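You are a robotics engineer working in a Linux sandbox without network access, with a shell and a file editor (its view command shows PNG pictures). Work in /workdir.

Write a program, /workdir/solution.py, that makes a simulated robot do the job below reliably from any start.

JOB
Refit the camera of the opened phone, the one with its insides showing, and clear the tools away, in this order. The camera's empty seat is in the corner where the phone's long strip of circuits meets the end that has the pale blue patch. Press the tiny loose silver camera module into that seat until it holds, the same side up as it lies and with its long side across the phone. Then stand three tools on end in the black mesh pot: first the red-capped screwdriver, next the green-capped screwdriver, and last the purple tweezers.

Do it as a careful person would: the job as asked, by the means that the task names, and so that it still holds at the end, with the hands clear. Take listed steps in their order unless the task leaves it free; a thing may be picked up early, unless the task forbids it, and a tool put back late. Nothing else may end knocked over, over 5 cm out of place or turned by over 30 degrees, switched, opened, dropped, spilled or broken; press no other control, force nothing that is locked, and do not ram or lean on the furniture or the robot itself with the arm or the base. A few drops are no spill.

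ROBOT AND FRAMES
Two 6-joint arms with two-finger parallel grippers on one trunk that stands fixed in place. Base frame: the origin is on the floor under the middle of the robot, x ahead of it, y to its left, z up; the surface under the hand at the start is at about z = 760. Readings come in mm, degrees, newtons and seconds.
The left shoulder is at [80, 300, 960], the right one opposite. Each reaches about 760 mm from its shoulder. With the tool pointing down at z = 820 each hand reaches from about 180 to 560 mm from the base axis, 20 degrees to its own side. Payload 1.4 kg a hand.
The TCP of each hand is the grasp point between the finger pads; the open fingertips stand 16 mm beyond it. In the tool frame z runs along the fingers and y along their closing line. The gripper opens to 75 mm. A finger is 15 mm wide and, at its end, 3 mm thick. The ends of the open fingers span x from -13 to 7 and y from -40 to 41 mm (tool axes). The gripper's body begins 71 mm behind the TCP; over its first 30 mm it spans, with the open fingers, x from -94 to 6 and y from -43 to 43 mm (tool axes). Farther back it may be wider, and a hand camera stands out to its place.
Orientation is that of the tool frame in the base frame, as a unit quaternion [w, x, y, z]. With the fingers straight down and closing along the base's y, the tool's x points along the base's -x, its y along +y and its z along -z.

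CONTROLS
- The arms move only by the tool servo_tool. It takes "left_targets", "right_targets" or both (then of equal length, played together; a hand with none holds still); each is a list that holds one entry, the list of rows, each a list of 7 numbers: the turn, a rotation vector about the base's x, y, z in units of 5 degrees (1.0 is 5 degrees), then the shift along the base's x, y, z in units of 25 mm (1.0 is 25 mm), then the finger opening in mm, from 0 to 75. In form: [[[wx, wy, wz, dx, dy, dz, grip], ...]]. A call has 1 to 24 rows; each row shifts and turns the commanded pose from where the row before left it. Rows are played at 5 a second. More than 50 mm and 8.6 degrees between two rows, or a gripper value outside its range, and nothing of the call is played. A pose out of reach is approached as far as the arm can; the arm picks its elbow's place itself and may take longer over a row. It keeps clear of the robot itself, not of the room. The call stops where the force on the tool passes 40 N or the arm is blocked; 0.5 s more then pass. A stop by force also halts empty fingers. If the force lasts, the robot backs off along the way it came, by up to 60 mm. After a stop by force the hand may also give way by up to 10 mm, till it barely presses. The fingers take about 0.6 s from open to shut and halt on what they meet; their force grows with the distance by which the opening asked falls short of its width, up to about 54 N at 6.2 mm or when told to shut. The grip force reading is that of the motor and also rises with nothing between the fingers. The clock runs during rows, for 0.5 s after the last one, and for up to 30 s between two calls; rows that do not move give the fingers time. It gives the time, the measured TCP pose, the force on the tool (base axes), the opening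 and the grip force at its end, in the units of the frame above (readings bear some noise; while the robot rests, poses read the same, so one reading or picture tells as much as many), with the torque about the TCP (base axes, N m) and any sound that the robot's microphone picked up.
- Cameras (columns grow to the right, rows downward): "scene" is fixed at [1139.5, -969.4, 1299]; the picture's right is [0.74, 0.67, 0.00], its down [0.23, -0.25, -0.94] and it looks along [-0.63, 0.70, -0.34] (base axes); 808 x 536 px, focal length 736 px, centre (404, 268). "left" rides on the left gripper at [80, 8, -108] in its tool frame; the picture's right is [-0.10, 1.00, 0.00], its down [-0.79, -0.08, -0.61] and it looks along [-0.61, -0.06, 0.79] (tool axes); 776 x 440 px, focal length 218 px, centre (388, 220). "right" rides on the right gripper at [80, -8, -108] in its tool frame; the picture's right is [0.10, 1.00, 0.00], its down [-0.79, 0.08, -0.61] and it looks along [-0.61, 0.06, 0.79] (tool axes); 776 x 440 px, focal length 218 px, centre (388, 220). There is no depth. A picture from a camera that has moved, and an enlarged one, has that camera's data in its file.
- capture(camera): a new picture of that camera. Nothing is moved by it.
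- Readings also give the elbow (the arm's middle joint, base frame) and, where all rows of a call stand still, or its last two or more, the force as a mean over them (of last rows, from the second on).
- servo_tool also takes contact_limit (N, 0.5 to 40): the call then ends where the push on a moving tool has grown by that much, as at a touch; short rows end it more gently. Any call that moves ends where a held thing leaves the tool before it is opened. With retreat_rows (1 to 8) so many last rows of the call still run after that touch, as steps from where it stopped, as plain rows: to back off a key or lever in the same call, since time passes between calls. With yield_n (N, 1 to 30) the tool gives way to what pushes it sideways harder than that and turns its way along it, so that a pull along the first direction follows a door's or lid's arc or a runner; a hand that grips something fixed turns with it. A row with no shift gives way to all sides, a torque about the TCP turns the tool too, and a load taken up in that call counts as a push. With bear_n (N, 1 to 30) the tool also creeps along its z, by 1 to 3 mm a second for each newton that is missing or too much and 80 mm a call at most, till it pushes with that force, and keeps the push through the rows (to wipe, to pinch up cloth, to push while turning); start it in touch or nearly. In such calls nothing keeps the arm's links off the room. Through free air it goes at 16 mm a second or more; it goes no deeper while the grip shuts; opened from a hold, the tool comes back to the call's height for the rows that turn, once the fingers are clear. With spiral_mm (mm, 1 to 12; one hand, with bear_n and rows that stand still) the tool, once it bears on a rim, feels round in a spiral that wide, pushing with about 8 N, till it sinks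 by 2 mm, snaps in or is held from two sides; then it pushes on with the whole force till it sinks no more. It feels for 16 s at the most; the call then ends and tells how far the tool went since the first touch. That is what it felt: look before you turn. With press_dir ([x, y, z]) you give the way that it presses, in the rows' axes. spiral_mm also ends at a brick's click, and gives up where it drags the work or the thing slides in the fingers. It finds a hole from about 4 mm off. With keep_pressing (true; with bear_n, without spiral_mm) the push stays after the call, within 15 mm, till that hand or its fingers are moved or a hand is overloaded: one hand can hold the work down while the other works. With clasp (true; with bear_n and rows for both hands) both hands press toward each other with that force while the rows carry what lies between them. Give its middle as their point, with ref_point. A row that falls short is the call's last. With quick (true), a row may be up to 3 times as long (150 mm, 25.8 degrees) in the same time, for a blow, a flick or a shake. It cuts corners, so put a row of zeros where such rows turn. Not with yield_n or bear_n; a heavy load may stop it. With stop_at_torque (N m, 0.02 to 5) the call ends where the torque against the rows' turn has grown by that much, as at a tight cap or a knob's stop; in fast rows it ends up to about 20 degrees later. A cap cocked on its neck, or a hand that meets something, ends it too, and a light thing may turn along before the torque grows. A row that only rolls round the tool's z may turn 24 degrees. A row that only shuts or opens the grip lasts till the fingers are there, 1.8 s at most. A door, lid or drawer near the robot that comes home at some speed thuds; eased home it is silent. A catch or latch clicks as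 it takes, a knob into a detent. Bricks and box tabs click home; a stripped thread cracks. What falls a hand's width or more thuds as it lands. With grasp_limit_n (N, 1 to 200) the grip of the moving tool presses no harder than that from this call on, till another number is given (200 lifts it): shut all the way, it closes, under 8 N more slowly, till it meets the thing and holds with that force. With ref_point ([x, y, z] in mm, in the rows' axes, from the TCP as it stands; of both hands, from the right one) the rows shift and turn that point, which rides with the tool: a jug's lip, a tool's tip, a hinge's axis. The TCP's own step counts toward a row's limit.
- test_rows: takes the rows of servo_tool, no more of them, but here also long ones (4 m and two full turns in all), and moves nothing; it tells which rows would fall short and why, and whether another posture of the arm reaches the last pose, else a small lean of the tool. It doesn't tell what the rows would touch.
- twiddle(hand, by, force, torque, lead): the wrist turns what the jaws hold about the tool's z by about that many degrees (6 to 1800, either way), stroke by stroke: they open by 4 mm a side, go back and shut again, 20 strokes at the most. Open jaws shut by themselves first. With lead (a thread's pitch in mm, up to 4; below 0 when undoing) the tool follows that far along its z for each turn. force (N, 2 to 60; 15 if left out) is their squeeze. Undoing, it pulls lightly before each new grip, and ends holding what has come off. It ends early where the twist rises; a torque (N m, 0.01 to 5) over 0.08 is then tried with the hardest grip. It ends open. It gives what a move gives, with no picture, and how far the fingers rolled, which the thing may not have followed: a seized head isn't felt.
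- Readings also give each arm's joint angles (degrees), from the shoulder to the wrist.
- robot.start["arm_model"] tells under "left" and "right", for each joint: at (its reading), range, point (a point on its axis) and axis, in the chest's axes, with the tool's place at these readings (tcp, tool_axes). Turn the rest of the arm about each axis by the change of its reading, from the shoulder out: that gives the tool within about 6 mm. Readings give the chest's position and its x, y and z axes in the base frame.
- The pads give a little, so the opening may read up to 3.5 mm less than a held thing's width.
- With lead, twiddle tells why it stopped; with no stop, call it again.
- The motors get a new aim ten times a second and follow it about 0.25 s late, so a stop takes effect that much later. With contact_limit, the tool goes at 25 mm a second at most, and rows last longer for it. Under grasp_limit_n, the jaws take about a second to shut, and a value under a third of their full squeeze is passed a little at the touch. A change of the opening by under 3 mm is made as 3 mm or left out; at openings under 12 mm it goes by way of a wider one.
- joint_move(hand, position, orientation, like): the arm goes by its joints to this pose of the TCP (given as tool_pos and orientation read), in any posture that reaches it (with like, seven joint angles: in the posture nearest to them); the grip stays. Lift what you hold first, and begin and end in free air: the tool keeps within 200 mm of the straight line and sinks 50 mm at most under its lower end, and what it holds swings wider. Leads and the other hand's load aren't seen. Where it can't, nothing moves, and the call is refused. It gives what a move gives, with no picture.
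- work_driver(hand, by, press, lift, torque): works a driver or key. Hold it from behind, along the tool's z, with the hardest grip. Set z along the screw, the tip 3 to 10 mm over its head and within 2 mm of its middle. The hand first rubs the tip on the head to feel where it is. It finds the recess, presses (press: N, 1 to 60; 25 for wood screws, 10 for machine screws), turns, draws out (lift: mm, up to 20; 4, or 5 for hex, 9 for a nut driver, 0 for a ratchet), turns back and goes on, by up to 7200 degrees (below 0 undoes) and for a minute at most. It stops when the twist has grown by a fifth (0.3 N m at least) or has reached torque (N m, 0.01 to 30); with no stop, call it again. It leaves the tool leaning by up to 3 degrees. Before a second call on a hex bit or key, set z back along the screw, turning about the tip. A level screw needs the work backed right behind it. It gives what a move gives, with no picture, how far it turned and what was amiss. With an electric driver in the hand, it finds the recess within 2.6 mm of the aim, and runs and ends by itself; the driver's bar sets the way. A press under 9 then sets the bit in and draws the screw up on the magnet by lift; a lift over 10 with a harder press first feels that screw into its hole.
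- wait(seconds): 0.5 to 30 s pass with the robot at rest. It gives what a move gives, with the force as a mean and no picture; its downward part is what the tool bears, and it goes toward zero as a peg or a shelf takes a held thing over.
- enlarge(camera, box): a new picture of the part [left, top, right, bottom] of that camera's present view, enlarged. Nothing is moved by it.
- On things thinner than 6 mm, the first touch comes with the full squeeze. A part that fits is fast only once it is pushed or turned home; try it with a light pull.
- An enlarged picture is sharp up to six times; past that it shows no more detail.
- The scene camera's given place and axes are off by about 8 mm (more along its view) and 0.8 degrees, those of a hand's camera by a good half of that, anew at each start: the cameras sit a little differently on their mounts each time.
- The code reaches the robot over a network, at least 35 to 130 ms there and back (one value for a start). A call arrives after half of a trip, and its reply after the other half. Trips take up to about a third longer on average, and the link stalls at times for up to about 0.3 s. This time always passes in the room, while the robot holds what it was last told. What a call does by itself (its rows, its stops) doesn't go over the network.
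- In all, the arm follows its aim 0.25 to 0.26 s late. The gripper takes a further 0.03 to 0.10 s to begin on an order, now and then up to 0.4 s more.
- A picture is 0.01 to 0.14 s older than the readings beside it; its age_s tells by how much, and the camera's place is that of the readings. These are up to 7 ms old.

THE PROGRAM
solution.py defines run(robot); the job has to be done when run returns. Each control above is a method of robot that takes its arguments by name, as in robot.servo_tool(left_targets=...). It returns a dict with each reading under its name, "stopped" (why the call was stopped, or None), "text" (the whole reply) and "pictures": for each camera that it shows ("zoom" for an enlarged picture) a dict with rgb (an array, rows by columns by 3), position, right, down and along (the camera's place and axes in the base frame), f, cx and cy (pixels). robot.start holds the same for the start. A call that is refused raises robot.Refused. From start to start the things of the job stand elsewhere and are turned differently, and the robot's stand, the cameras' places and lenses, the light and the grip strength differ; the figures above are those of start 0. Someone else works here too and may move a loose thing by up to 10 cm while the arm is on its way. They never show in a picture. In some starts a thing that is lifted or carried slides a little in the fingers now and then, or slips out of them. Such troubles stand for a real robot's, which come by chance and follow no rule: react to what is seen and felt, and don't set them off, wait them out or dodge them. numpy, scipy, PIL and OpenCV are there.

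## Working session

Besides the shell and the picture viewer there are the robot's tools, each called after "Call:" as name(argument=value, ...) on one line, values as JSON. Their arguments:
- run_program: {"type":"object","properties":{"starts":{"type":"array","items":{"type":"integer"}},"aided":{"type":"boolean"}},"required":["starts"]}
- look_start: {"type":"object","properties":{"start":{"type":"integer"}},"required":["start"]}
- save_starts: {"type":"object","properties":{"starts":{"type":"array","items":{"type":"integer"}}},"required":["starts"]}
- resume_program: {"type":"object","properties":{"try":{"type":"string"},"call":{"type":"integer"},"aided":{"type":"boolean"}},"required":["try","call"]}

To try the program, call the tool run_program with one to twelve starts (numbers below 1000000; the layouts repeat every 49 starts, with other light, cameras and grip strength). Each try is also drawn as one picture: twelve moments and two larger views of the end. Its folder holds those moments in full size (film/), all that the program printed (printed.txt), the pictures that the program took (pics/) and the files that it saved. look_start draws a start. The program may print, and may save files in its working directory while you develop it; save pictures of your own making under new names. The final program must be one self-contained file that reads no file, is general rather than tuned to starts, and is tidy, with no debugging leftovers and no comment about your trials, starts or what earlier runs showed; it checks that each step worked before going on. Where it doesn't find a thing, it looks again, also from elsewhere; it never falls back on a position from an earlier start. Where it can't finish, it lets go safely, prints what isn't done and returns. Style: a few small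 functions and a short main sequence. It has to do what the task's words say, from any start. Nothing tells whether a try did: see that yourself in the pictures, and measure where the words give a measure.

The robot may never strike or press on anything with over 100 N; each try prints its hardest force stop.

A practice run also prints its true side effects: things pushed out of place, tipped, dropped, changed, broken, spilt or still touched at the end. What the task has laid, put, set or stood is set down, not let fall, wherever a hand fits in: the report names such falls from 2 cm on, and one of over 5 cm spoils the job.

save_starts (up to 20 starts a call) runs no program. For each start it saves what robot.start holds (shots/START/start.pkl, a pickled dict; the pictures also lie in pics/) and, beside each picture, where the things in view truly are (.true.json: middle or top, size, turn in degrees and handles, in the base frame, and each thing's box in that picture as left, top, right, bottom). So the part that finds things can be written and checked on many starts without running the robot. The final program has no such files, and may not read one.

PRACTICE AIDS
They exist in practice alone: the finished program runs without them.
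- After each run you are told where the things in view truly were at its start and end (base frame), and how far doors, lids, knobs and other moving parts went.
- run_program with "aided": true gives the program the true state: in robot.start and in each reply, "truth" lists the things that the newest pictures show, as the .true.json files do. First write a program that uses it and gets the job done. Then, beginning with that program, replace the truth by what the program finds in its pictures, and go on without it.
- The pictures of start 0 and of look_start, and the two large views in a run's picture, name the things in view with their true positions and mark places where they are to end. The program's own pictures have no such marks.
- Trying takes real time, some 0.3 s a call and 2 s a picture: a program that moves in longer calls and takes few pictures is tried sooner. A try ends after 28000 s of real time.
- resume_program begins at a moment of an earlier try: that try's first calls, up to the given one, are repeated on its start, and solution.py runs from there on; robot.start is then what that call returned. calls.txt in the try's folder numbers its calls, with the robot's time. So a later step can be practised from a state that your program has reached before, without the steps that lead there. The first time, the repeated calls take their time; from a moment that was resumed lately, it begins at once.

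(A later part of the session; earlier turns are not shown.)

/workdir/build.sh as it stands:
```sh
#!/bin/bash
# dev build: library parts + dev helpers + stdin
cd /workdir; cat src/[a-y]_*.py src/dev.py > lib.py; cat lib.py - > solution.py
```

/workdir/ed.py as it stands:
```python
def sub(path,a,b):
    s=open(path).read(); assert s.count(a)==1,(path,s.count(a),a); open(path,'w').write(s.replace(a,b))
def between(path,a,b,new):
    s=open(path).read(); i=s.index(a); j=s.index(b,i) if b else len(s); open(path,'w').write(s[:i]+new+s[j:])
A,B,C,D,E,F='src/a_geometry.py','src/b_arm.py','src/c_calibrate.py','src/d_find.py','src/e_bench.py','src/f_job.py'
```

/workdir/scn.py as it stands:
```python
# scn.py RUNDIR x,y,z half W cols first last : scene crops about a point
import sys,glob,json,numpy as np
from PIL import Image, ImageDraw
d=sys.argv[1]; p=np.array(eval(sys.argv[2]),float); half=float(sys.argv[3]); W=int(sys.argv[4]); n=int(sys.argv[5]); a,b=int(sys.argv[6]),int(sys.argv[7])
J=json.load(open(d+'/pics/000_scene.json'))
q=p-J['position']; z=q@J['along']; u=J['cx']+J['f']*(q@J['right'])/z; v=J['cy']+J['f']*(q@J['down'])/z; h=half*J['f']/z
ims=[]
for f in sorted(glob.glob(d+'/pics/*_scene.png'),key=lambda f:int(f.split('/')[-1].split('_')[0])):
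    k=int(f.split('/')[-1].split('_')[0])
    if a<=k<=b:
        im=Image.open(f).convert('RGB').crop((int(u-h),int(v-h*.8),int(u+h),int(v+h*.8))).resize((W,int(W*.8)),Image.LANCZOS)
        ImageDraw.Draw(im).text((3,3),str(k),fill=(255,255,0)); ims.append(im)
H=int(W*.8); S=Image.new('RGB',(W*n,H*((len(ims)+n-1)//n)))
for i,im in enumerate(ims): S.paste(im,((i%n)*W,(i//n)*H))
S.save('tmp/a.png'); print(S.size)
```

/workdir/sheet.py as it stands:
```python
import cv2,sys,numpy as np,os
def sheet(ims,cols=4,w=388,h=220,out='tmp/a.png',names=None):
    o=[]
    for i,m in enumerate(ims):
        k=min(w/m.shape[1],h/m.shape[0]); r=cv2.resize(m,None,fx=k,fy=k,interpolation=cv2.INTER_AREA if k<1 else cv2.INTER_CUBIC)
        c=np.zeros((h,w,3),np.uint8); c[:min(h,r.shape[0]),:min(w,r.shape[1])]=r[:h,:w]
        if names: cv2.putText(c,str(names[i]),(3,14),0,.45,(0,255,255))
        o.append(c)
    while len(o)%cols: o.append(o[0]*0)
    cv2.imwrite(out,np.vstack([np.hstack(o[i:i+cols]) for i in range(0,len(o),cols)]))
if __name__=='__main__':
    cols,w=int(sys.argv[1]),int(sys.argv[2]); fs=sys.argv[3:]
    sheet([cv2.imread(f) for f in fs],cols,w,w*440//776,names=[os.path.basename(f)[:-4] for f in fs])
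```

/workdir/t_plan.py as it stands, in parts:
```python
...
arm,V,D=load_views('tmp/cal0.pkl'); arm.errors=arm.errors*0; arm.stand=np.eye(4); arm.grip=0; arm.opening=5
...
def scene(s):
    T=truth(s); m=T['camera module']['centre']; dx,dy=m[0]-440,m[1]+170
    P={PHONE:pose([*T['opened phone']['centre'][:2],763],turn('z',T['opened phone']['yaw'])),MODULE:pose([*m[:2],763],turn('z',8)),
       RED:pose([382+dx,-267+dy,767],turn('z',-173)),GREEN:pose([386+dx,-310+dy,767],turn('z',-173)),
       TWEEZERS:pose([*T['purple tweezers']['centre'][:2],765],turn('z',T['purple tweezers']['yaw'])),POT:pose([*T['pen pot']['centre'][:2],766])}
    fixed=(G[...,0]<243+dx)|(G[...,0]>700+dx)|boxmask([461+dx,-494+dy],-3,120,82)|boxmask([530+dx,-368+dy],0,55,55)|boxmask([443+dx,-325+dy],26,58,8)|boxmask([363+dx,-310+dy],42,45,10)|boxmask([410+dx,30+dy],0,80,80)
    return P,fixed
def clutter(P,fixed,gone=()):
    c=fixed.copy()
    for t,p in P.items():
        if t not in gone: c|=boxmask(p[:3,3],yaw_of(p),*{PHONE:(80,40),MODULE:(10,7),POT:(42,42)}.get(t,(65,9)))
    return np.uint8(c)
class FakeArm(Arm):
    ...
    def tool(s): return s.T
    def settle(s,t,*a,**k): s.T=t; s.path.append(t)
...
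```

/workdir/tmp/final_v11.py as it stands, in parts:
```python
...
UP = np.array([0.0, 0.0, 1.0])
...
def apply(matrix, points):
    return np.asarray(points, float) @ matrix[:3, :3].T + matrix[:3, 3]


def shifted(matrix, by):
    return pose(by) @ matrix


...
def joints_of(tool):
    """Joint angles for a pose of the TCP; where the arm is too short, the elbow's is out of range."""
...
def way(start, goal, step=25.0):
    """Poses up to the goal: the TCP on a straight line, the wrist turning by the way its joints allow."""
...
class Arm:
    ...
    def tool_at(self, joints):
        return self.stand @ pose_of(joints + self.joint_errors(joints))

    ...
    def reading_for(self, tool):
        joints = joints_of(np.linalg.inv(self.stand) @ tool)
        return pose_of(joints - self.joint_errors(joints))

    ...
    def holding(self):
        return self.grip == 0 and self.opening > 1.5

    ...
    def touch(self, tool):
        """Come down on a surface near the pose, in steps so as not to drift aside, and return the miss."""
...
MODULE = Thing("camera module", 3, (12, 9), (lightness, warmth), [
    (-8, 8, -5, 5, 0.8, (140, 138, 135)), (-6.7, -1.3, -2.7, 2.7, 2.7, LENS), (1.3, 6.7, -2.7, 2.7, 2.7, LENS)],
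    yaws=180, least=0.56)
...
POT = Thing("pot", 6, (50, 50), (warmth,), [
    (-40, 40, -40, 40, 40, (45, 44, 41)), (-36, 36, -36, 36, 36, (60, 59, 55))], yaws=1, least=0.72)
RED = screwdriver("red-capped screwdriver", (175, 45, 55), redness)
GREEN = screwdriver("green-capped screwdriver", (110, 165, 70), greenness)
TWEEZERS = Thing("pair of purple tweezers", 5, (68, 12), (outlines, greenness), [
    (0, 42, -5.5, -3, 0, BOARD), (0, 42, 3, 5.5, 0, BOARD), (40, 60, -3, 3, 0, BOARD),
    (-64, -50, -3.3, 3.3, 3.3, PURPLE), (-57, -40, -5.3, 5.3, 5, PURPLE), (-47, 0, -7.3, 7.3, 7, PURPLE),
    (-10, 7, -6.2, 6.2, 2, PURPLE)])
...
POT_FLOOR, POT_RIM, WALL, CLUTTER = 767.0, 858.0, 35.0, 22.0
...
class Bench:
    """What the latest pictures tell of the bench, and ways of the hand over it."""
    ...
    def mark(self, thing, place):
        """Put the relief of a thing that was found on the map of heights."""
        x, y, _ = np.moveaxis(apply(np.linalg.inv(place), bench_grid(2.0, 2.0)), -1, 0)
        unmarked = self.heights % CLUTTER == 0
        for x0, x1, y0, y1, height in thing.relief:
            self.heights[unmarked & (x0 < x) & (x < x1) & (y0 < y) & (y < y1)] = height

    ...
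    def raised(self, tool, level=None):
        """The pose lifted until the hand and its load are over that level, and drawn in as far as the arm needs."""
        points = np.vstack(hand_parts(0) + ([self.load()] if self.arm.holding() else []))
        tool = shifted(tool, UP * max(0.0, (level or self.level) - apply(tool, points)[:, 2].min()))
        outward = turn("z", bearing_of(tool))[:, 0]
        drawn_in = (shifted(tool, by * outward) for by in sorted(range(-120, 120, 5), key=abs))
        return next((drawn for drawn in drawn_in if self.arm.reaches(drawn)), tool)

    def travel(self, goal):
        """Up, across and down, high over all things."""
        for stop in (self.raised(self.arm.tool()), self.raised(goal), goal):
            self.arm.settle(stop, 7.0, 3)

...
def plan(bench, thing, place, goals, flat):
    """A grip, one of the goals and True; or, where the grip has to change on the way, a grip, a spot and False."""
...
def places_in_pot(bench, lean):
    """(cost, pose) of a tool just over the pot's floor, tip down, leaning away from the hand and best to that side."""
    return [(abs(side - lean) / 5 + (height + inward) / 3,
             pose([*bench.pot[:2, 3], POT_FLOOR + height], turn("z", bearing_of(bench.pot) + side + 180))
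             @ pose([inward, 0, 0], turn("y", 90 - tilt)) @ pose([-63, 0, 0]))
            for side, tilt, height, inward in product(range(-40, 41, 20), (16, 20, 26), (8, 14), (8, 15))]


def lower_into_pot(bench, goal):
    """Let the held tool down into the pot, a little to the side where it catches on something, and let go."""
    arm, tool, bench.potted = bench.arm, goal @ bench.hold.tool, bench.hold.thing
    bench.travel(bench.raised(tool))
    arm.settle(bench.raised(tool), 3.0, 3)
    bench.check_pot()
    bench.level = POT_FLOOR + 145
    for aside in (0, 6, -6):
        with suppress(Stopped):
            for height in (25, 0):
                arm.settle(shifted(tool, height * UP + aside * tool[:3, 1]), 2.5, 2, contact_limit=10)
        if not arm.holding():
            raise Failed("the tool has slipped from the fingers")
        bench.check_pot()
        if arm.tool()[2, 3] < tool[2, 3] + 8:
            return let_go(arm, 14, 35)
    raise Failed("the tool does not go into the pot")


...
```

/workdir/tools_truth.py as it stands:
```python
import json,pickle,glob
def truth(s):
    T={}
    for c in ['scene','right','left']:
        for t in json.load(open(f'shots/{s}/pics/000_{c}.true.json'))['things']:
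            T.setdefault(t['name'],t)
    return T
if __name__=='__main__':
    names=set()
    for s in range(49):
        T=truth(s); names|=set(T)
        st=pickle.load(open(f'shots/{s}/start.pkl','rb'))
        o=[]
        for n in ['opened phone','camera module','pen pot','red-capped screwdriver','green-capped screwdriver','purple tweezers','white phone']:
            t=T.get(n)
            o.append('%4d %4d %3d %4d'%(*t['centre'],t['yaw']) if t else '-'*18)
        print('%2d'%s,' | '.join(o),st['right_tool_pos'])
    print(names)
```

View /workdir/tmp/a.png

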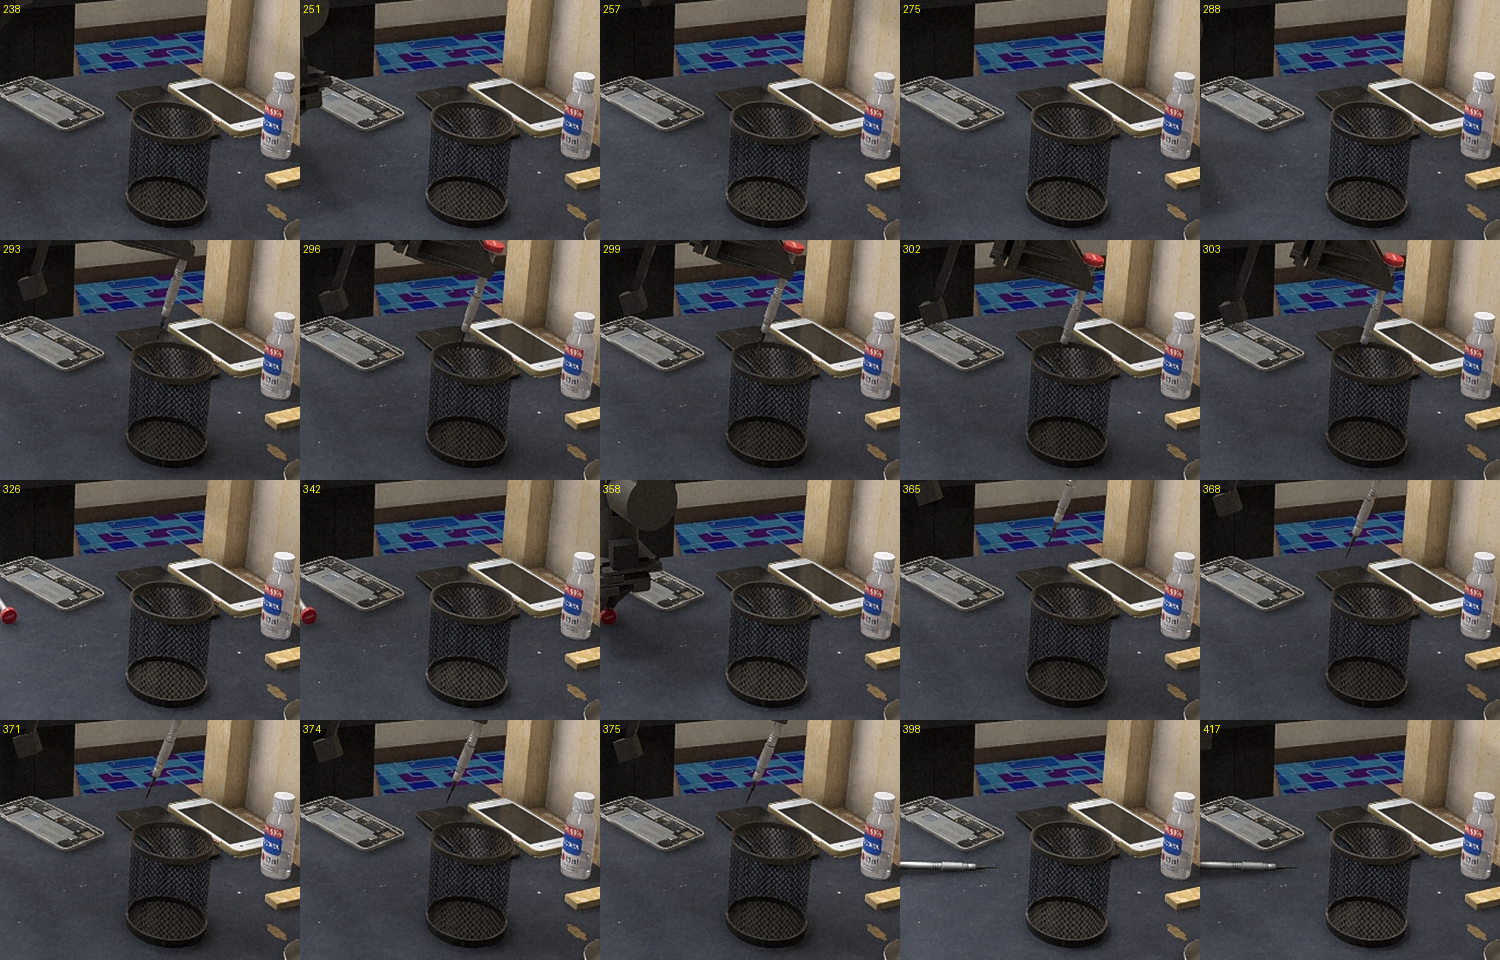

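```bash
cd /workdir; cat > solution.py <<'E'
def show(tag, r):
    print(tag, r["right_tool_pos"], r["right_wrist_force"], (r["stopped"] or "")[:110])
def run(robot):
    r = robot.wait(seconds=0.5); show("start", r); print(r["right_joint angles"])
    for limit in (10, 15, 20, 30):
        r = robot.servo_tool(right_targets=[[[0, 0, 0, 0, 0, -0.48, 0]] * 6], contact_limit=limit); show(limit, r)
        r = robot.wait(seconds=1.0)
        up = (975 - r["right_tool_pos"][2]) / 25
        r = robot.servo_tool(right_targets=[[[0, 0, 0, 0, 0, up / 4, 0]] * 4]); show(" up", r)
    for k in range(6):
        r = robot.servo_tool(right_targets=[[[0, 0, 0, 0, 0, -0.48, 0]]]); show(" free", r)
E
```

```text
(no output)
```

Call:
resume_program(try="053_start346", call=262)

```text
start 346: the program ran to its end; ended at 392 s after 19 calls; force stops 0; side effects: driver red is still touched; driver red swivel is still touched; picture: runs/055_start346/film.png
truly, at the start (base frame, mm): opened phone middle [477.0, -140.0, 763.0], turned 21.0 degrees; red-capped screwdriver middle [528.0, -267.0, 766.0], turned 87.0 degrees; pen pot middle [666.0, -122.0, 809.0], turned 70.0 degrees; green-capped screwdriver middle [532.0, -310.0, 766.0], turned 87.0 degrees; purple tweezers middle [653.0, -313.0, 766.0], turned 39.0 degrees; steel pry card middle [513.0, -310.0, 760.0], turned -138.0 degrees; heating plate switch middle [513.0, -418.0, 780.0], turned to -11.0 degrees (shut -11.0, open 11.0); opened phone side key middle [426.0, -119.0, 764.0], slid to -0.0 (shut 0.0, open 1.0); green swivel cap middle [593.0, -302.0, 770.0], turned to -2.9 degrees (shut 0.0, open 360.0); red swivel cap middle [589.0, -259.0, 770.0], turned to -2.9 degrees (shut 0.0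, open 360.0); steel tweezers leg middle [598.0, -329.0, 763.0], turned to -0.0 degrees (shut 0.0, open 1.0); steel tweezers middle [593.0, -325.0, 763.0], turned -154.0 degrees; camera module middle [590.0, -170.0, 761.0], turned -82.0 degrees; purple tweezers leg middle [649.0, -313.0, 766.0], turned to -0.0 degrees (shut 0.0, open 1.0); heating plate dial middle [514.0, -541.0, 788.0], turned to 0.0 degrees (shut 0.0, open 240.0); used phone battery middle [450.0, -555.0, 762.0], turned -94.0 degrees
truly, at the end (base frame, mm): opened phone middle [477.0, -140.0, 763.0], turned 21.0 degrees; red-capped screwdriver middle [721.0, -97.0, 845.0], turned 147.0 degrees; pen pot middle [727.0, -103.0, 809.0], turned 73.0 degrees; green-capped screwdriver middle [532.0, -310.0, 766.0], turned 87.0 degrees; purple tweezers middle [653.0, -313.0, 766.0], turned 39.0 degrees; red swivel cap middle [732.0, -85.0, 905.0], turned to 17.0 degrees (shut 0.0, open 360.0); brass camera bracket middle [780.0, 0.0, 760.0], turned -90.0 degrees; lid middle [680.0, 73.0, 852.0], turned 14.0 degrees; new phone battery middle [855.0, -125.0, 762.0], turned -86.0 degrees; alcohol bottle middle [680.0, 73.0, 808.0], turned 14.0 degrees; wood offcut middle [736.0, 60.0, 764.0], turned -87.0 degrees; steel screw dish middle [850.0, 0.0, 767.0], turned -90.0 degrees; opening pick middle [827.0, -215.0, 760.0], turned -80.0 degrees; glue spreader middle [897.0, -130.0, 763.0], turned -90.0 degrees; opening pick middle [827.0, -252.0, 760.0], turned -30.0 degrees; white phone side key middle [595.0, 46.0, 765.0], slid to -0.0 (shut 0.0, open 1.0)
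truly, parts that move: heating plate switch turns from -11 (shut) to 11 (open) degrees: -11 at the start, -11 to -11 on the way, -11 at the end; opened phone side key slides from 0 (shut) to 1 (open) mm: -0 at the start, -0 to -0 on the way, -0 at the end; green swivel cap turns from 0 (shut) to 360 (open) degrees: -2.9 at the start, -3 to -2.9 on the way, -2.9 at the end; red swivel cap turns from 0 (shut) to 360 (open) degrees: -2.9 at the start, -3.7 to 17 on the way, 17 at the end; steel tweezers leg turns from 0 (shut) to 1 (open) degrees: -0 at the start, -0 to -0 on the way, -0 at the end; purple tweezers leg turns from 0 (shut) to 1 (open) degrees: -0 at the start, -0 to -0 on the way, -0 at the end; heating plate dial turns from 0 (shut) to 240 (open) degrees: 0 at the start, 0 to 0 on the way, 0 at the end; white phone side key slides from 0 (shut) to 1 (open) mm: -0 at the start, -0 to -0 on the way, -0 at the end
start [728.0, -86.9, 983.2] [-8.5, -1.5, -2.1] 
[8.9, 69.0, 0.0, 26.6, 13.9, 45.1, -19.8]
10 [728.6, -86.9, 970.7] [7.7, 2.1, 0.9] stopped in row 1 (right hand): the force on the tool changed by as much as was asked; the commanded pose now l
 up [729.1, -85.8, 996.5] [0.8, -0.6, 0.6] 
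15 [726.8, -87.4, 964.1] [-8.1, -1.6, -0.1] stopped in row 2 (right hand): the force on the tool changed by as much as was asked; the commanded pose now l
 up [727.0, -87.4, 973.9] [-10.9, -1.9, -0.3] 
20 [725.6, -87.4, 892.1] [4.4, -0.1, 0.0] 
 up [727.1, -87.4, 986.6] [-7.0, -2.0, 0.1] 
30 [725.7, -87.2, 901.2] [4.5, 0.7, 0.3] 
 up [726.6, -87.4, 980.2] [-4.2, -0.2, 0.1] 
 free [727.3, -87.2, 959.9] [6.5, 1.8, -2.0] 
 free [724.8, -88.2, 934.0] [6.4, 0.7, -0.5] 
 free [725.7, -86.3, 930.4] [4.8, 0.0, -1.0] 
 free [725.4, -87.2, 917.1] [10.6, 1.6, 0.0] 
 free [724.3, -87.3, 904.1] [-0.9, -0.5, -0.2] 
 free [725.4, -87.7, 896.6] [3.3, 0.8, -1.4]
```

```bash
cd /workdir; cp tmp/final_v11.py solution.py
python - <<'E'
from ed import *
sub(E,'''    def travel(self, goal):
        """Up, across and down, high over all things."""
        for stop in (self.raised(self.arm.tool()), self.raised(goal), goal):
''','''    def cruising(self, tool):
        """The pose raised for travel; further where a tool hangs tip down, since the tip dips while it is turned."""
        hanging = abs((tool @ np.linalg.inv(self.hold.tool))[2, 0]) if self.arm.holding() else 0.0
        return self.raised(tool, self.level + 35 * hanging)

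    def travel(self, goal):
        """Up, across and down, high over all things."""
        for stop in (self.cruising(self.arm.tool()), self.cruising(goal), goal):
''')
sub(F,'''    for aside in (0, 6, -6):
        with suppress(Stopped):
            for height in (25, 0):
                arm.settle(shifted(tool, height * UP + aside * tool[:3, 1]), 2.5, 2, contact_limit=10)
''','''    # The limit grows from try to try, since in a stretched arm the joints' friction alone reads as a touch.
    for aside, limit in ((0, 10), (6, 20), (-6, 28)):
        with suppress(Stopped):
            for height in (25, 0):
                arm.settle(shifted(tool, height * UP + aside * tool[:3, 1]), 2.5, 2, contact_limit=limit)
''')
E
./build.sh </dev/null; cp tmp/final_v11.py solution.py
cat > t_cross.py <<'E'
from t_plan import *
def path(a,stops):
    o=[]
    for p,q in zip(stops,stops[1:]): o+=[a.tool_at(joints_of(r)) for r in way(a.reading_for(p),a.reading_for(q),8.0)]
    return o
def clear(b,poses):
    load=b.load(); m=99
    for t in poses:
        p=apply(t,load); near=np.linalg.norm(p[:,:2]-b.pot[:2,3],axis=1)<52
        if near.any(): m=min(m,p[near,2].min()-b.level)
    return m
def one(s,move):
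    P,fixed=scene(s); P[POT]=shifted(P[POT],np.r_[move,0]); a=FakeArm(); b=Bench(a); b.pot=P[POT]; gone=[MODULE]; o=[]
    for th,lean in [(RED,40),(GREEN,-40),(TWEEZERS,0)]:
        place=P[th]
        try:
            for k in range(3):
                b.heights=np.float32(CLUTTER*clutter({**P,th:place},fixed,gone)); b.mark(th,place)
                g,goal,direct=plan(b,th,place,places_in_pot(b,lean),True); b.hold=g
                if direct: break
                place=goal
            t0,t1=place@g.tool,goal@g.tool; e=b.raised(t1)
            old=clear(b,path(a,[b.raised(t0),e])); new=clear(b,path(a,[b.cruising(t0),b.cruising(e),e]))
            tips=[apply(t@np.linalg.inv(g.tool),[63,0,0]) for t in path(a,[e,shifted(t1,25*UP)])]
            r=max(np.linalg.norm(p[:2]-b.pot[:2,3]) for p in tips if p[2]<POT_RIM+8)
            o.append('old %3d new %3d drawn %2d/%2d rim %2d el %2d'%(old,new,np.linalg.norm((e-t1)[:2,3]),np.linalg.norm((b.cruising(e)-t1)[:2,3]),r,joints_of(b.cruising(e))[2]))
        except Failed as ex: o.append('FAIL '+str(ex))
        b.level=912; gone.append(th)
    print(s,b.pot[:2,3].round(),' | '.join(o),flush=True)
for s,move in eval(sys.argv[1]): one(s,move)
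E
(timeout 500 python t_cross.py "[(s,(0,0)) for s in (48,37,0,6,12,21,34,41,46)]" > tmp/p0.txt 2>&1 & timeout 500 python t_cross.py "[(3,m) for m in ((0,0),(68,21),(95,20),(70,70),(0,70),(90,-40),(115,20),(135,20))]" > tmp/p1.txt 2>&1; wait); cat tmp/p0.txt tmp/p1.txt; python -c "
from tools_truth import truth
import numpy as np
p=np.array([truth(s)['pen pot']['centre'][:2] for s in range(49)]); r=np.linalg.norm(p-[80,-300],axis=1); print(np.sort(r).round())"
```

```text
48 [ 593. -164.] old  -8 new   0 drawn  0/ 0 rim 15 el 93 | old  -8 new   0 drawn  0/ 0 rim  8 el 86 | old  -7 new   0 drawn  0/ 0 rim  8 el 102
37 [ 569. -185.] old  -8 new   0 drawn  0/ 0 rim  8 el 100 | old  -9 new   0 drawn  0/ 0 rim  8 el 94 | old  -6 new   0 drawn  0/ 0 rim  8 el 109
0 [ 624. -197.] old -14 new   0 drawn  0/ 0 rim  8 el 84 | old -10 new   0 drawn  0/ 0 rim  8 el 78 | old  -7 new   0 drawn  0/ 0 rim  8 el 95
6 [ 649. -185.] old -11 new   0 drawn  0/ 0 rim  8 el 86 | old  -9 new   0 drawn  0/ 0 rim  8 el 68 | old  -6 new   0 drawn  0/ 0 rim  8 el 87
12 [ 519. -222.] old -11 new   0 drawn  0/ 0 rim  8 el 124 | old  -9 new   0 drawn  0/ 0 rim 15 el 109 | old  -8 new   0 drawn  0/ 0 rim  8 el 122
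21 [ 566. -127.] old -10 new   0 drawn  0/ 0 rim  8 el 97 | old  -9 new   0 drawn  0/ 0 rim  8 el 91 | old  -7 new   0 drawn  0/ 0 rim  8 el 106
34 [ 586. -261.] old -11 new   0 drawn  0/ 0 rim  8 el 108 | old -10 new   0 drawn  0/ 0 rim  8 el 93 | old  -7 new   0 drawn  0/ 0 rim  8 el 108
41 [ 636. -204.] old -10 new   0 drawn  0/ 0 rim  8 el 91 | old  -8 new   0 drawn  0/ 0 rim 15 el 76 | old  -8 new   0 drawn  0/ 0 rim  8 el 92
46 [ 527. -158.] old  -8 new   0 drawn  0/ 0 rim 15 el 110 | old -10 new   0 drawn  0/ 0 rim  8 el 103 | old  -8 new   0 drawn  0/ 0 rim  8 el 117
3 [ 666. -122.] old  -8 new   0 drawn  0/ 0 rim  8 el 68 | old  -7 new   0 drawn  0/ 0 rim 15 el 64 | old  -7 new   0 drawn  0/ 0 rim  8 el 75
3 [ 734. -101.] old  -7 new   0 drawn  0/ 0 rim  8 el 25 | old  -7 new   0 drawn  5/10 rim 10 el 24 | old  -6 new   0 drawn  0/ 0 rim  8 el 35
3 [ 761. -102.] old  -6 new   0 drawn  0/ 0 rim 15 el 25 | old  -7 new   0 drawn  0/ 4 rim  8 el 30 | old  -5 new   0 drawn 10/20 rim 13 el 27
3 [736. -52.] old  -5 new   0 drawn  0/ 0 rim 15 el 37 | old  -6 new   0 drawn  0/10 rim  8 el 26 | old  -5 new   0 drawn  0/10 rim  8 el 24
3 [666. -52.] old  -7 new   0 drawn  0/ 0 rim 15 el 59 | old  -5 new   0 drawn  0/ 0 rim 15 el 70 | old  -6 new   0 drawn  0/ 0 rim  8 el 66
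3 [ 756. -162.] old  -8 new   0 drawn  0/ 5 rim 15 el 30 | old  -7 new   0 drawn  5/15 rim 17 el 29 | old  -6 new   0 drawn  0/ 0 rim  8 el 25
3 [ 781. -102.] old  -6 new   0 drawn  0/ 0 rim  8 el 27 | old  -6 new   0 drawn  0/10 rim  8 el 26 | old  -2 new   0 drawn 19/34 rim 25 el 31
3 [ 801. -102.] FAIL the hand can't bring the red-capped screwdriver to its place | FAIL the hand can't bring the green-capped screwdriver to its place | old  -3 new   0 drawn  9/19 rim 20 el 26
[445. 446. 452. 454. 463. 466. 469. 477. 478. 480. 487. 493. 497. 501.
 502. 508. 508. 509. 510. 511. 512. 516. 518. 520. 520. 521. 523. 524.
 524. 525. 527. 528. 528. 530. 531. 531. 533. 534. 537. 544. 553. 554.
 559. 560. 564. 568. 569. 581. 612.]
```

```bash
cd /workdir; python scn.py runs/053_start331 510,-300,775 110 300 5 215 520
```

```text
(1500, 1200)
```

View /workdir/tmp/a.png

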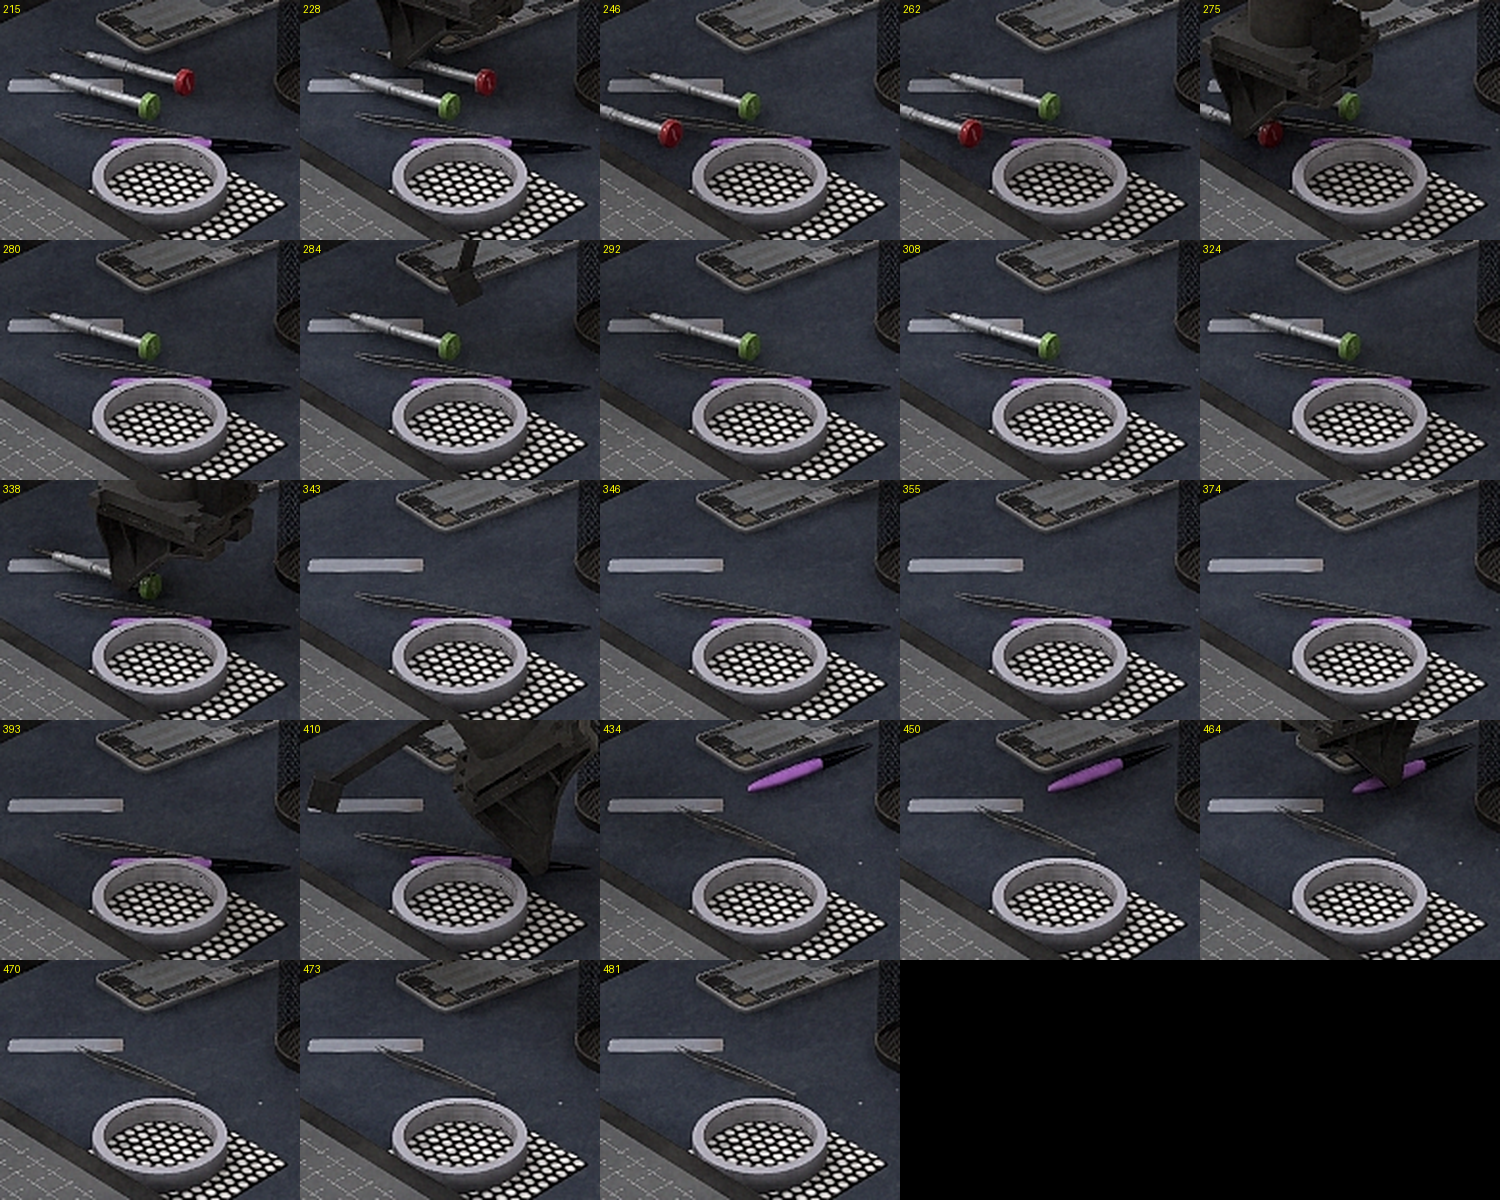

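```bash
cd /workdir; sed -n 362,400p runs/053_start331/calls.txt | awk '{printf "%s %s %s|", $1,$2,substr($4,1,1)} END {print ""}'; cat > tmp/t.py <<'E'
import sys; sys.path.insert(0,'/workdir')
from t_plan import *
for s in range(49):
    P,fixed=scene(s); a=FakeArm(); b=Bench(a); b.pot=P[POT]; b.level=912; th=TWEEZERS; place=P[th]
    if s not in (6,34,37,41,0,4,11,13,20,47): continue
    b.heights=np.float32(CLUTTER*clutter(P,fixed,[MODULE,RED,GREEN])); b.mark(th,place)
    g,goal,direct=plan(b,th,place,places_in_pot(b,0),True); b.hold=g; t=place@g.tool; u=b.cruising(t)
    w=[a.tool_at(joints_of(r)) for r in way(a.reading_for(t),a.reading_for(u),25.0)]
    print(s,direct,g.along,g.pitch,'lift',(u-t)[:3,3].round(),'joints',joints_of(t).round(),joints_of(u).round(),'first',(w[0]-t)[:3,3].round(),'end z',[round(apply(x@np.linalg.inv(g.tool),[-64,0,0])[2]-765) for x in w[:3]])
E
python tmp/t.py
```

```text
362 493.3 w|363 493.4 e|364 494.4 s|365 495.2 s|366 496.0 s|367 496.8 s|368 497.5 s|369 498.3 s|370 499.1 s|371 499.9 s|372 500.6 s|373 502.4 s|374 503.1 s|375 504.9 s|376 505.0 c|377 506.5 s|378 508.0 s|379 513.4 s|380 514.2 s|381 515.5 s|382 516.5 s|383 517.4 s|384 518.2 s|385 519.0 s|386 519.7 s|387 520.5 s|388 521.3 s|389 522.0 s|390 522.8 s|391 524.6 s|392 526.0 s|393 527.2 s|394 528.1 s|395 530.3 s|396 534.9 s|397 536.0 w|398 536.0 c|399 536.1 c|400 538.7 s|
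0 True -30 0 lift [-25.   4. 152.] joints [ -7.  62.  58.  60.  90. -16.] [ -7.  49.  46.  85.  90. -16.] first [-4.  1. 22.] end z [22, 43, 65]
4 True -30 0 lift [  0.   0. 152.] joints [ -9.  46.  88.  46.  90. -13.] [ -9.  36.  69.  75.  90. -13.] first [-0.  0. 17.] end z [17, 34, 51]
6 False -30 36 lift [  0.   0. 152.] joints [ 4. 53. 80. 12. 94.  6.] [ 4. 43. 62. 40. 94.  6.] first [-0. -0. 19.] end z [19, 38, 57]
11 True -30 0 lift [  0.   0. 152.] joints [-17.  42.  96.  42.  90. -17.] [-17.  30.  78.  72.  90. -17.] first [-0.  0. 17.] end z [17, 34, 51]
13 True -30 0 lift [  0.   0. 152.] joints [-14.  33. 112.  35.  90.  -6.] [-14.  19.  94.  67.  90.  -6.] first [-0.  0. 17.] end z [17, 34, 51]
20 True -30 0 lift [  0.   0. 152.] joints [-16.  47.  86.  47.  90. -12.] [-16.  37.  67.  76.  90. -12.] first [-0.  0. 17.] end z [17, 34, 51]
34 False 22 42 lift [  0.   0. 152.] joints [-13.  47.  92.  12.  58. -44.] [-13.  35.  76.  40.  58. -44.] first [-0.  0. 17.] end z [17, 34, 51]
37 False 22 36 lift [  0.   0. 152.] joints [ -5.  47.  89.  16.  66. -38.] [ -5.  36.  72.  44.  66. -38.] first [-0.  0. 17.] end z [17, 34, 51]
41 False 22 36 lift [  0.   0. 152.] joints [ -5.  58.  69.  26.  66. -38.] [ -5.  51.  46.  55.  66. -38.] first [-0.  0. 17.] end z [17, 34, 51]
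47 True -30 0 lift [  0.   0. 152.] joints [-12.  41.  98.  41.  90.  -5.] [-12.  29.  80.  71.  90.  -5.] first [-0.  0. 17.] end z [17, 34, 51]
```

```bash
cd /workdir; cat > solution.py <<'E'
def run(robot):
    r = robot.wait(seconds=0.5)
    print({k: r[k] for k in ("right_tool_pos", "right_joint angles", "right_gripper_width", "right_gripper_force")})
    robot.enlarge(camera="scene", box=[330, 300, 560, 453])
E
```

```text
(no output)
```

Call:
resume_program(try="053_start331", call=378)

```text
start 331: the program ran to its end; ended at 509 s after 2 calls; force stops 0; side effects: purple tweezers is still touched; purple tweezers leg is still touched; picture: runs/056_start331/film.png
truly, at the start (base frame, mm): opened phone middle [405.0, -156.0, 763.0], turned -100.0 degrees; red-capped screwdriver middle [428.0, -267.0, 766.0], turned 87.0 degrees; pen pot middle [569.0, -185.0, 809.0], turned -132.0 degrees; green-capped screwdriver middle [432.0, -310.0, 766.0], turned 87.0 degrees; purple tweezers middle [553.0, -313.0, 766.0], turned 39.0 degrees; steel pry card middle [413.0, -310.0, 760.0], turned -138.0 degrees; green swivel cap middle [493.0, -302.0, 770.0], turned to -2.9 degrees (shut 0.0, open 360.0); red swivel cap middle [489.0, -259.0, 770.0], turned to -2.9 degrees (shut 0.0, open 360.0); heating plate switch middle [413.0, -418.0, 780.0], turned to -11.0 degrees (shut -11.0, open 11.0); steel tweezers leg middle [498.0, -329.0, 763.0], turned to -0.0 degrees (shut 0.0, open 1.0); steel tweezers middle [493.0, -325.0, 763.0], turned -154.0 degrees; purple tweezers leg middle [549.0, -313.0, 766.0], turned to -0.0 degrees (shut 0.0, open 1.0); camera module middle [490.0, -170.0, 761.0], turned -82.0 degrees; tape roll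 middle [566.0, -370.0, 770.0], turned -160.0 degrees; bubble wrap middle [582.0, -366.0, 761.0], its own corners [[533.0, -314.0, 761.0], [527.0, -410.0, 761.0], [631.0, -418.0, 761.0], [637.0, -322.0, 761.0]], 100% lying open; screen heating plate middle [511.0, -494.0, 771.0], turned -93.0 degrees
truly, at the end (base frame, mm): opened phone middle [405.0, -156.0, 763.0], turned -100.0 degrees; red-capped screwdriver middle [580.0, -169.0, 819.0], turned 86.0 degrees; pen pot middle [569.0, -184.0, 809.0], turned -131.0 degrees; green-capped screwdriver middle [587.0, -188.0, 819.0], turned -8.0 degrees; purple tweezers middle [555.0, -309.0, 792.0], turned 38.0 degrees; purple tweezers leg middle [551.0, -309.0, 791.0], turned to 1.1 degrees (shut 0.0, open 1.0); steel tweezers middle [493.0, -325.0, 763.0], turned -153.0 degrees; tape roll middle [566.0, -370.0, 770.0], turned -160.0 degrees; bubble wrap middle [582.0, -366.0, 761.0], its own corners [[533.0, -314.0, 761.0], [527.0, -410.0, 761.0], [631.0, -418.0, 761.0], [637.0, -322.0, 761.0]], 100% lying open; steel tweezers leg middle [498.0, -329.0, 763.0], turned to -0.0 degrees (shut 0.0, open 1.0); green swivel cap middle [607.0, -196.0, 878.0], turned to -3.6 degrees (shut 0.0, open 360.0); red swivel cap middle [596.0, -155.0, 878.0], turned to -8.1 degrees (shut 0.0, open 360.0); steel pry card middle [413.0, -310.0, 760.0], turned -138.0 degrees; opening pick middle [727.0, -252.0, 760.0], turned -30.0 degrees; opening pick middle [727.0, -215.0, 760.0], turned -80.0 degrees; heating plate switch middle [413.0, -418.0, 780.0], turned to -11.0 degrees (shut -11.0, open 11.0)
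truly, parts that move: green swivel cap turns from 0 (shut) to 360 (open) degrees: -2.9 at the start, -5.1 to -2.9 on the way, -3.6 at the end; red swivel cap turns from 0 (shut) to 360 (open) degrees: -2.9 at the start, -8.1 to -0.4 on the way, -8.1 at the end; heating plate switch turns from -11 (shut) to 11 (open) degrees: -11 at the start, -11 to -11 on the way, -11 at the end; steel tweezers leg turns from 0 (shut) to 1 (open) degrees: -0 at the start, -0 to -0 on the way, -0 at the end; purple tweezers leg turns from 0 (shut) to 1 (open) degrees: -0 at the start, -0 to 1.1 on the way, 1.1 at the end; heating plate dial turns from 0 (shut) to 240 (open) degrees: 0 at the start, 0 to 0 on the way, 0 at the end; white phone side key slides from 0 (shut) to 1 (open) mm: -0 at the start, -0 to -0 on the way, -0 at the end
{'right_tool_pos': [570.3, -302.3, 827.4], 'right_joint angles': [-5.4, 40.0, 0.0, 90.9, 17.7, 64.6, -40.0], 'right_gripper_width': 7.5, 'right_gripper_force': 33.1}
```

```bash
cd /workdir; cp tmp/final_v11.py solution.py; cp runs/056_start331/pics/*zoom.png tmp/a.png
```

```text
(no output)
```

View /workdir/tmp/a.png

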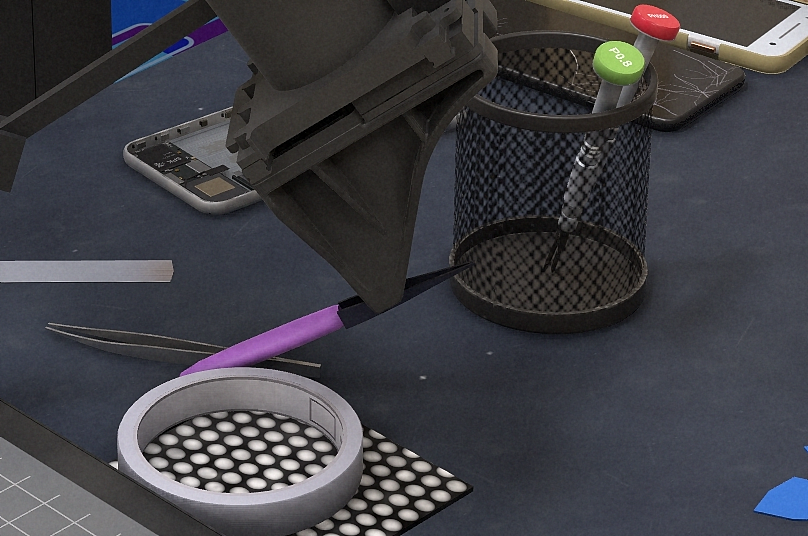

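```bash
cd /workdir
cat > solution.py <<'E'
def run(robot):
    for k in range(3):
        r = robot.servo_tool(right_targets=[[[0, 0, 0, 0, 0, 0.5, 0]] * 3])
        print(r["right_tool_pos"], r["right_gripper_width"], r["right_gripper_force"])
        robot.enlarge(camera="scene", box=[300, 250, 580, 436])
    r = robot.servo_tool(right_targets=[[[0, 0, 0, -0.5, 0, 0, 0]] * 6])
    print(r["right_tool_pos"], r["right_gripper_width"], r["right_gripper_force"])
    robot.enlarge(camera="scene", box=[300, 250, 580, 436])
E
```

```text
(no output)
```

Call:
resume_program(try="053_start331", call=376)

```text
start 331: the program ran to its end; ended at 511 s after 8 calls; force stops 0; side effects: purple tweezers is still touched; purple tweezers leg is still touched; picture: runs/057_start331/film.png
truly, at the start (base frame, mm): opened phone middle [405.0, -156.0, 763.0], turned -100.0 degrees; red-capped screwdriver middle [428.0, -267.0, 766.0], turned 87.0 degrees; pen pot middle [569.0, -185.0, 809.0], turned -132.0 degrees; green-capped screwdriver middle [432.0, -310.0, 766.0], turned 87.0 degrees; purple tweezers middle [553.0, -313.0, 766.0], turned 39.0 degrees; steel pry card middle [413.0, -310.0, 760.0], turned -138.0 degrees; green swivel cap middle [493.0, -302.0, 770.0], turned to -2.9 degrees (shut 0.0, open 360.0); red swivel cap middle [489.0, -259.0, 770.0], turned to -2.9 degrees (shut 0.0, open 360.0); heating plate switch middle [413.0, -418.0, 780.0], turned to -11.0 degrees (shut -11.0, open 11.0); steel tweezers leg middle [498.0, -329.0, 763.0], turned to -0.0 degrees (shut 0.0, open 1.0); steel tweezers middle [493.0, -325.0, 763.0], turned -154.0 degrees; purple tweezers leg middle [549.0, -313.0, 766.0], turned to -0.0 degrees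 (shut 0.0, open 1.0); camera module middle [490.0, -170.0, 761.0], turned -82.0 degrees; tape roll middle [566.0, -370.0, 770.0], turned -160.0 degrees; bubble wrap middle [582.0, -366.0, 761.0], its own corners [[533.0, -314.0, 761.0], [527.0, -410.0, 761.0], [631.0, -418.0, 761.0], [637.0, -322.0, 761.0]], 100% lying open; screen heating plate middle [511.0, -494.0, 771.0], turned -93.0 degrees
truly, at the end (base frame, mm): opened phone middle [405.0, -156.0, 763.0], turned -100.0 degrees; red-capped screwdriver middle [580.0, -169.0, 819.0], turned 86.0 degrees; pen pot middle [569.0, -184.0, 809.0], turned -131.0 degrees; green-capped screwdriver middle [587.0, -188.0, 819.0], turned -8.0 degrees; purple tweezers middle [476.0, -305.0, 847.0], turned 37.0 degrees; purple tweezers leg middle [473.0, -305.0, 845.0], turned to 1.1 degrees (shut 0.0, open 1.0); steel tweezers middle [493.0, -325.0, 763.0], turned -153.0 degrees; steel tweezers leg middle [498.0, -328.0, 763.0], turned to -0.0 degrees (shut 0.0, open 1.0); steel pry card middle [413.0, -310.0, 760.0], turned -138.0 degrees; tape roll middle [566.0, -370.0, 770.0], turned -160.0 degrees; green swivel cap middle [607.0, -196.0, 878.0], turned to -3.6 degrees (shut 0.0, open 360.0); bubble wrap middle [582.0, -366.0, 761.0], its own corners [[533.0, -314.0, 761.0], [527.0, -410.0, 761.0], [631.0, -418.0, 761.0], [637.0, -322.0, 761.0]], 100% lying open; heating plate switch middle [413.0, -418.0, 780.0], turned to -11.0 degrees (shut -11.0, open 11.0); red swivel cap middle [596.0, -155.0, 878.0], turned to -8.1 degrees (shut 0.0, open 360.0); opened phone side key middle [449.0, -123.0, 764.0], slid to -0.0 (shut 0.0, open 1.0); screen heating plate middle [511.0, -494.0, 771.0], turned -93.0 degrees
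truly, parts that move: green swivel cap turns from 0 (shut) to 360 (open) degrees: -2.9 at the start, -5.1 to -2.9 on the way, -3.6 at the end; red swivel cap turns from 0 (shut) to 360 (open) degrees: -2.9 at the start, -8.1 to -0.4 on the way, -8.1 at the end; heating plate switch turns from -11 (shut) to 11 (open) degrees: -11 at the start, -11 to -11 on the way, -11 at the end; steel tweezers leg turns from 0 (shut) to 1 (open) degrees: -0 at the start, -0 to -0 on the way, -0 at the end; purple tweezers leg turns from 0 (shut) to 1 (open) degrees: -0 at the start, -0 to 1.1 on the way, 1.1 at the end; heating plate dial turns from 0 (shut) to 240 (open) degrees: 0 at the start, 0 to 0 on the way, 0 at the end; white phone side key slides from 0 (shut) to 1 (open) mm: -0 at the start, -0 to -0 on the way, -0 at the end; opened phone side key slides from 0 (shut) to 1 (open) mm: -0 at the start, -0 to -0 on the way, -0 at the end
[561.6, -302.9, 805.7] 7.5 45.2
[563.2, -301.8, 842.4] 7.5 31.2
[563.3, -303.0, 879.9] 7.5 31.5
[490.3, -301.9, 885.1] 7.5 31.4
```

```bash
cd /workdir; cp tmp/final_v11.py solution.py; python sheet.py 2 560 runs/057_start331/pics/*zoom.png
```

```text
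(no output)
```

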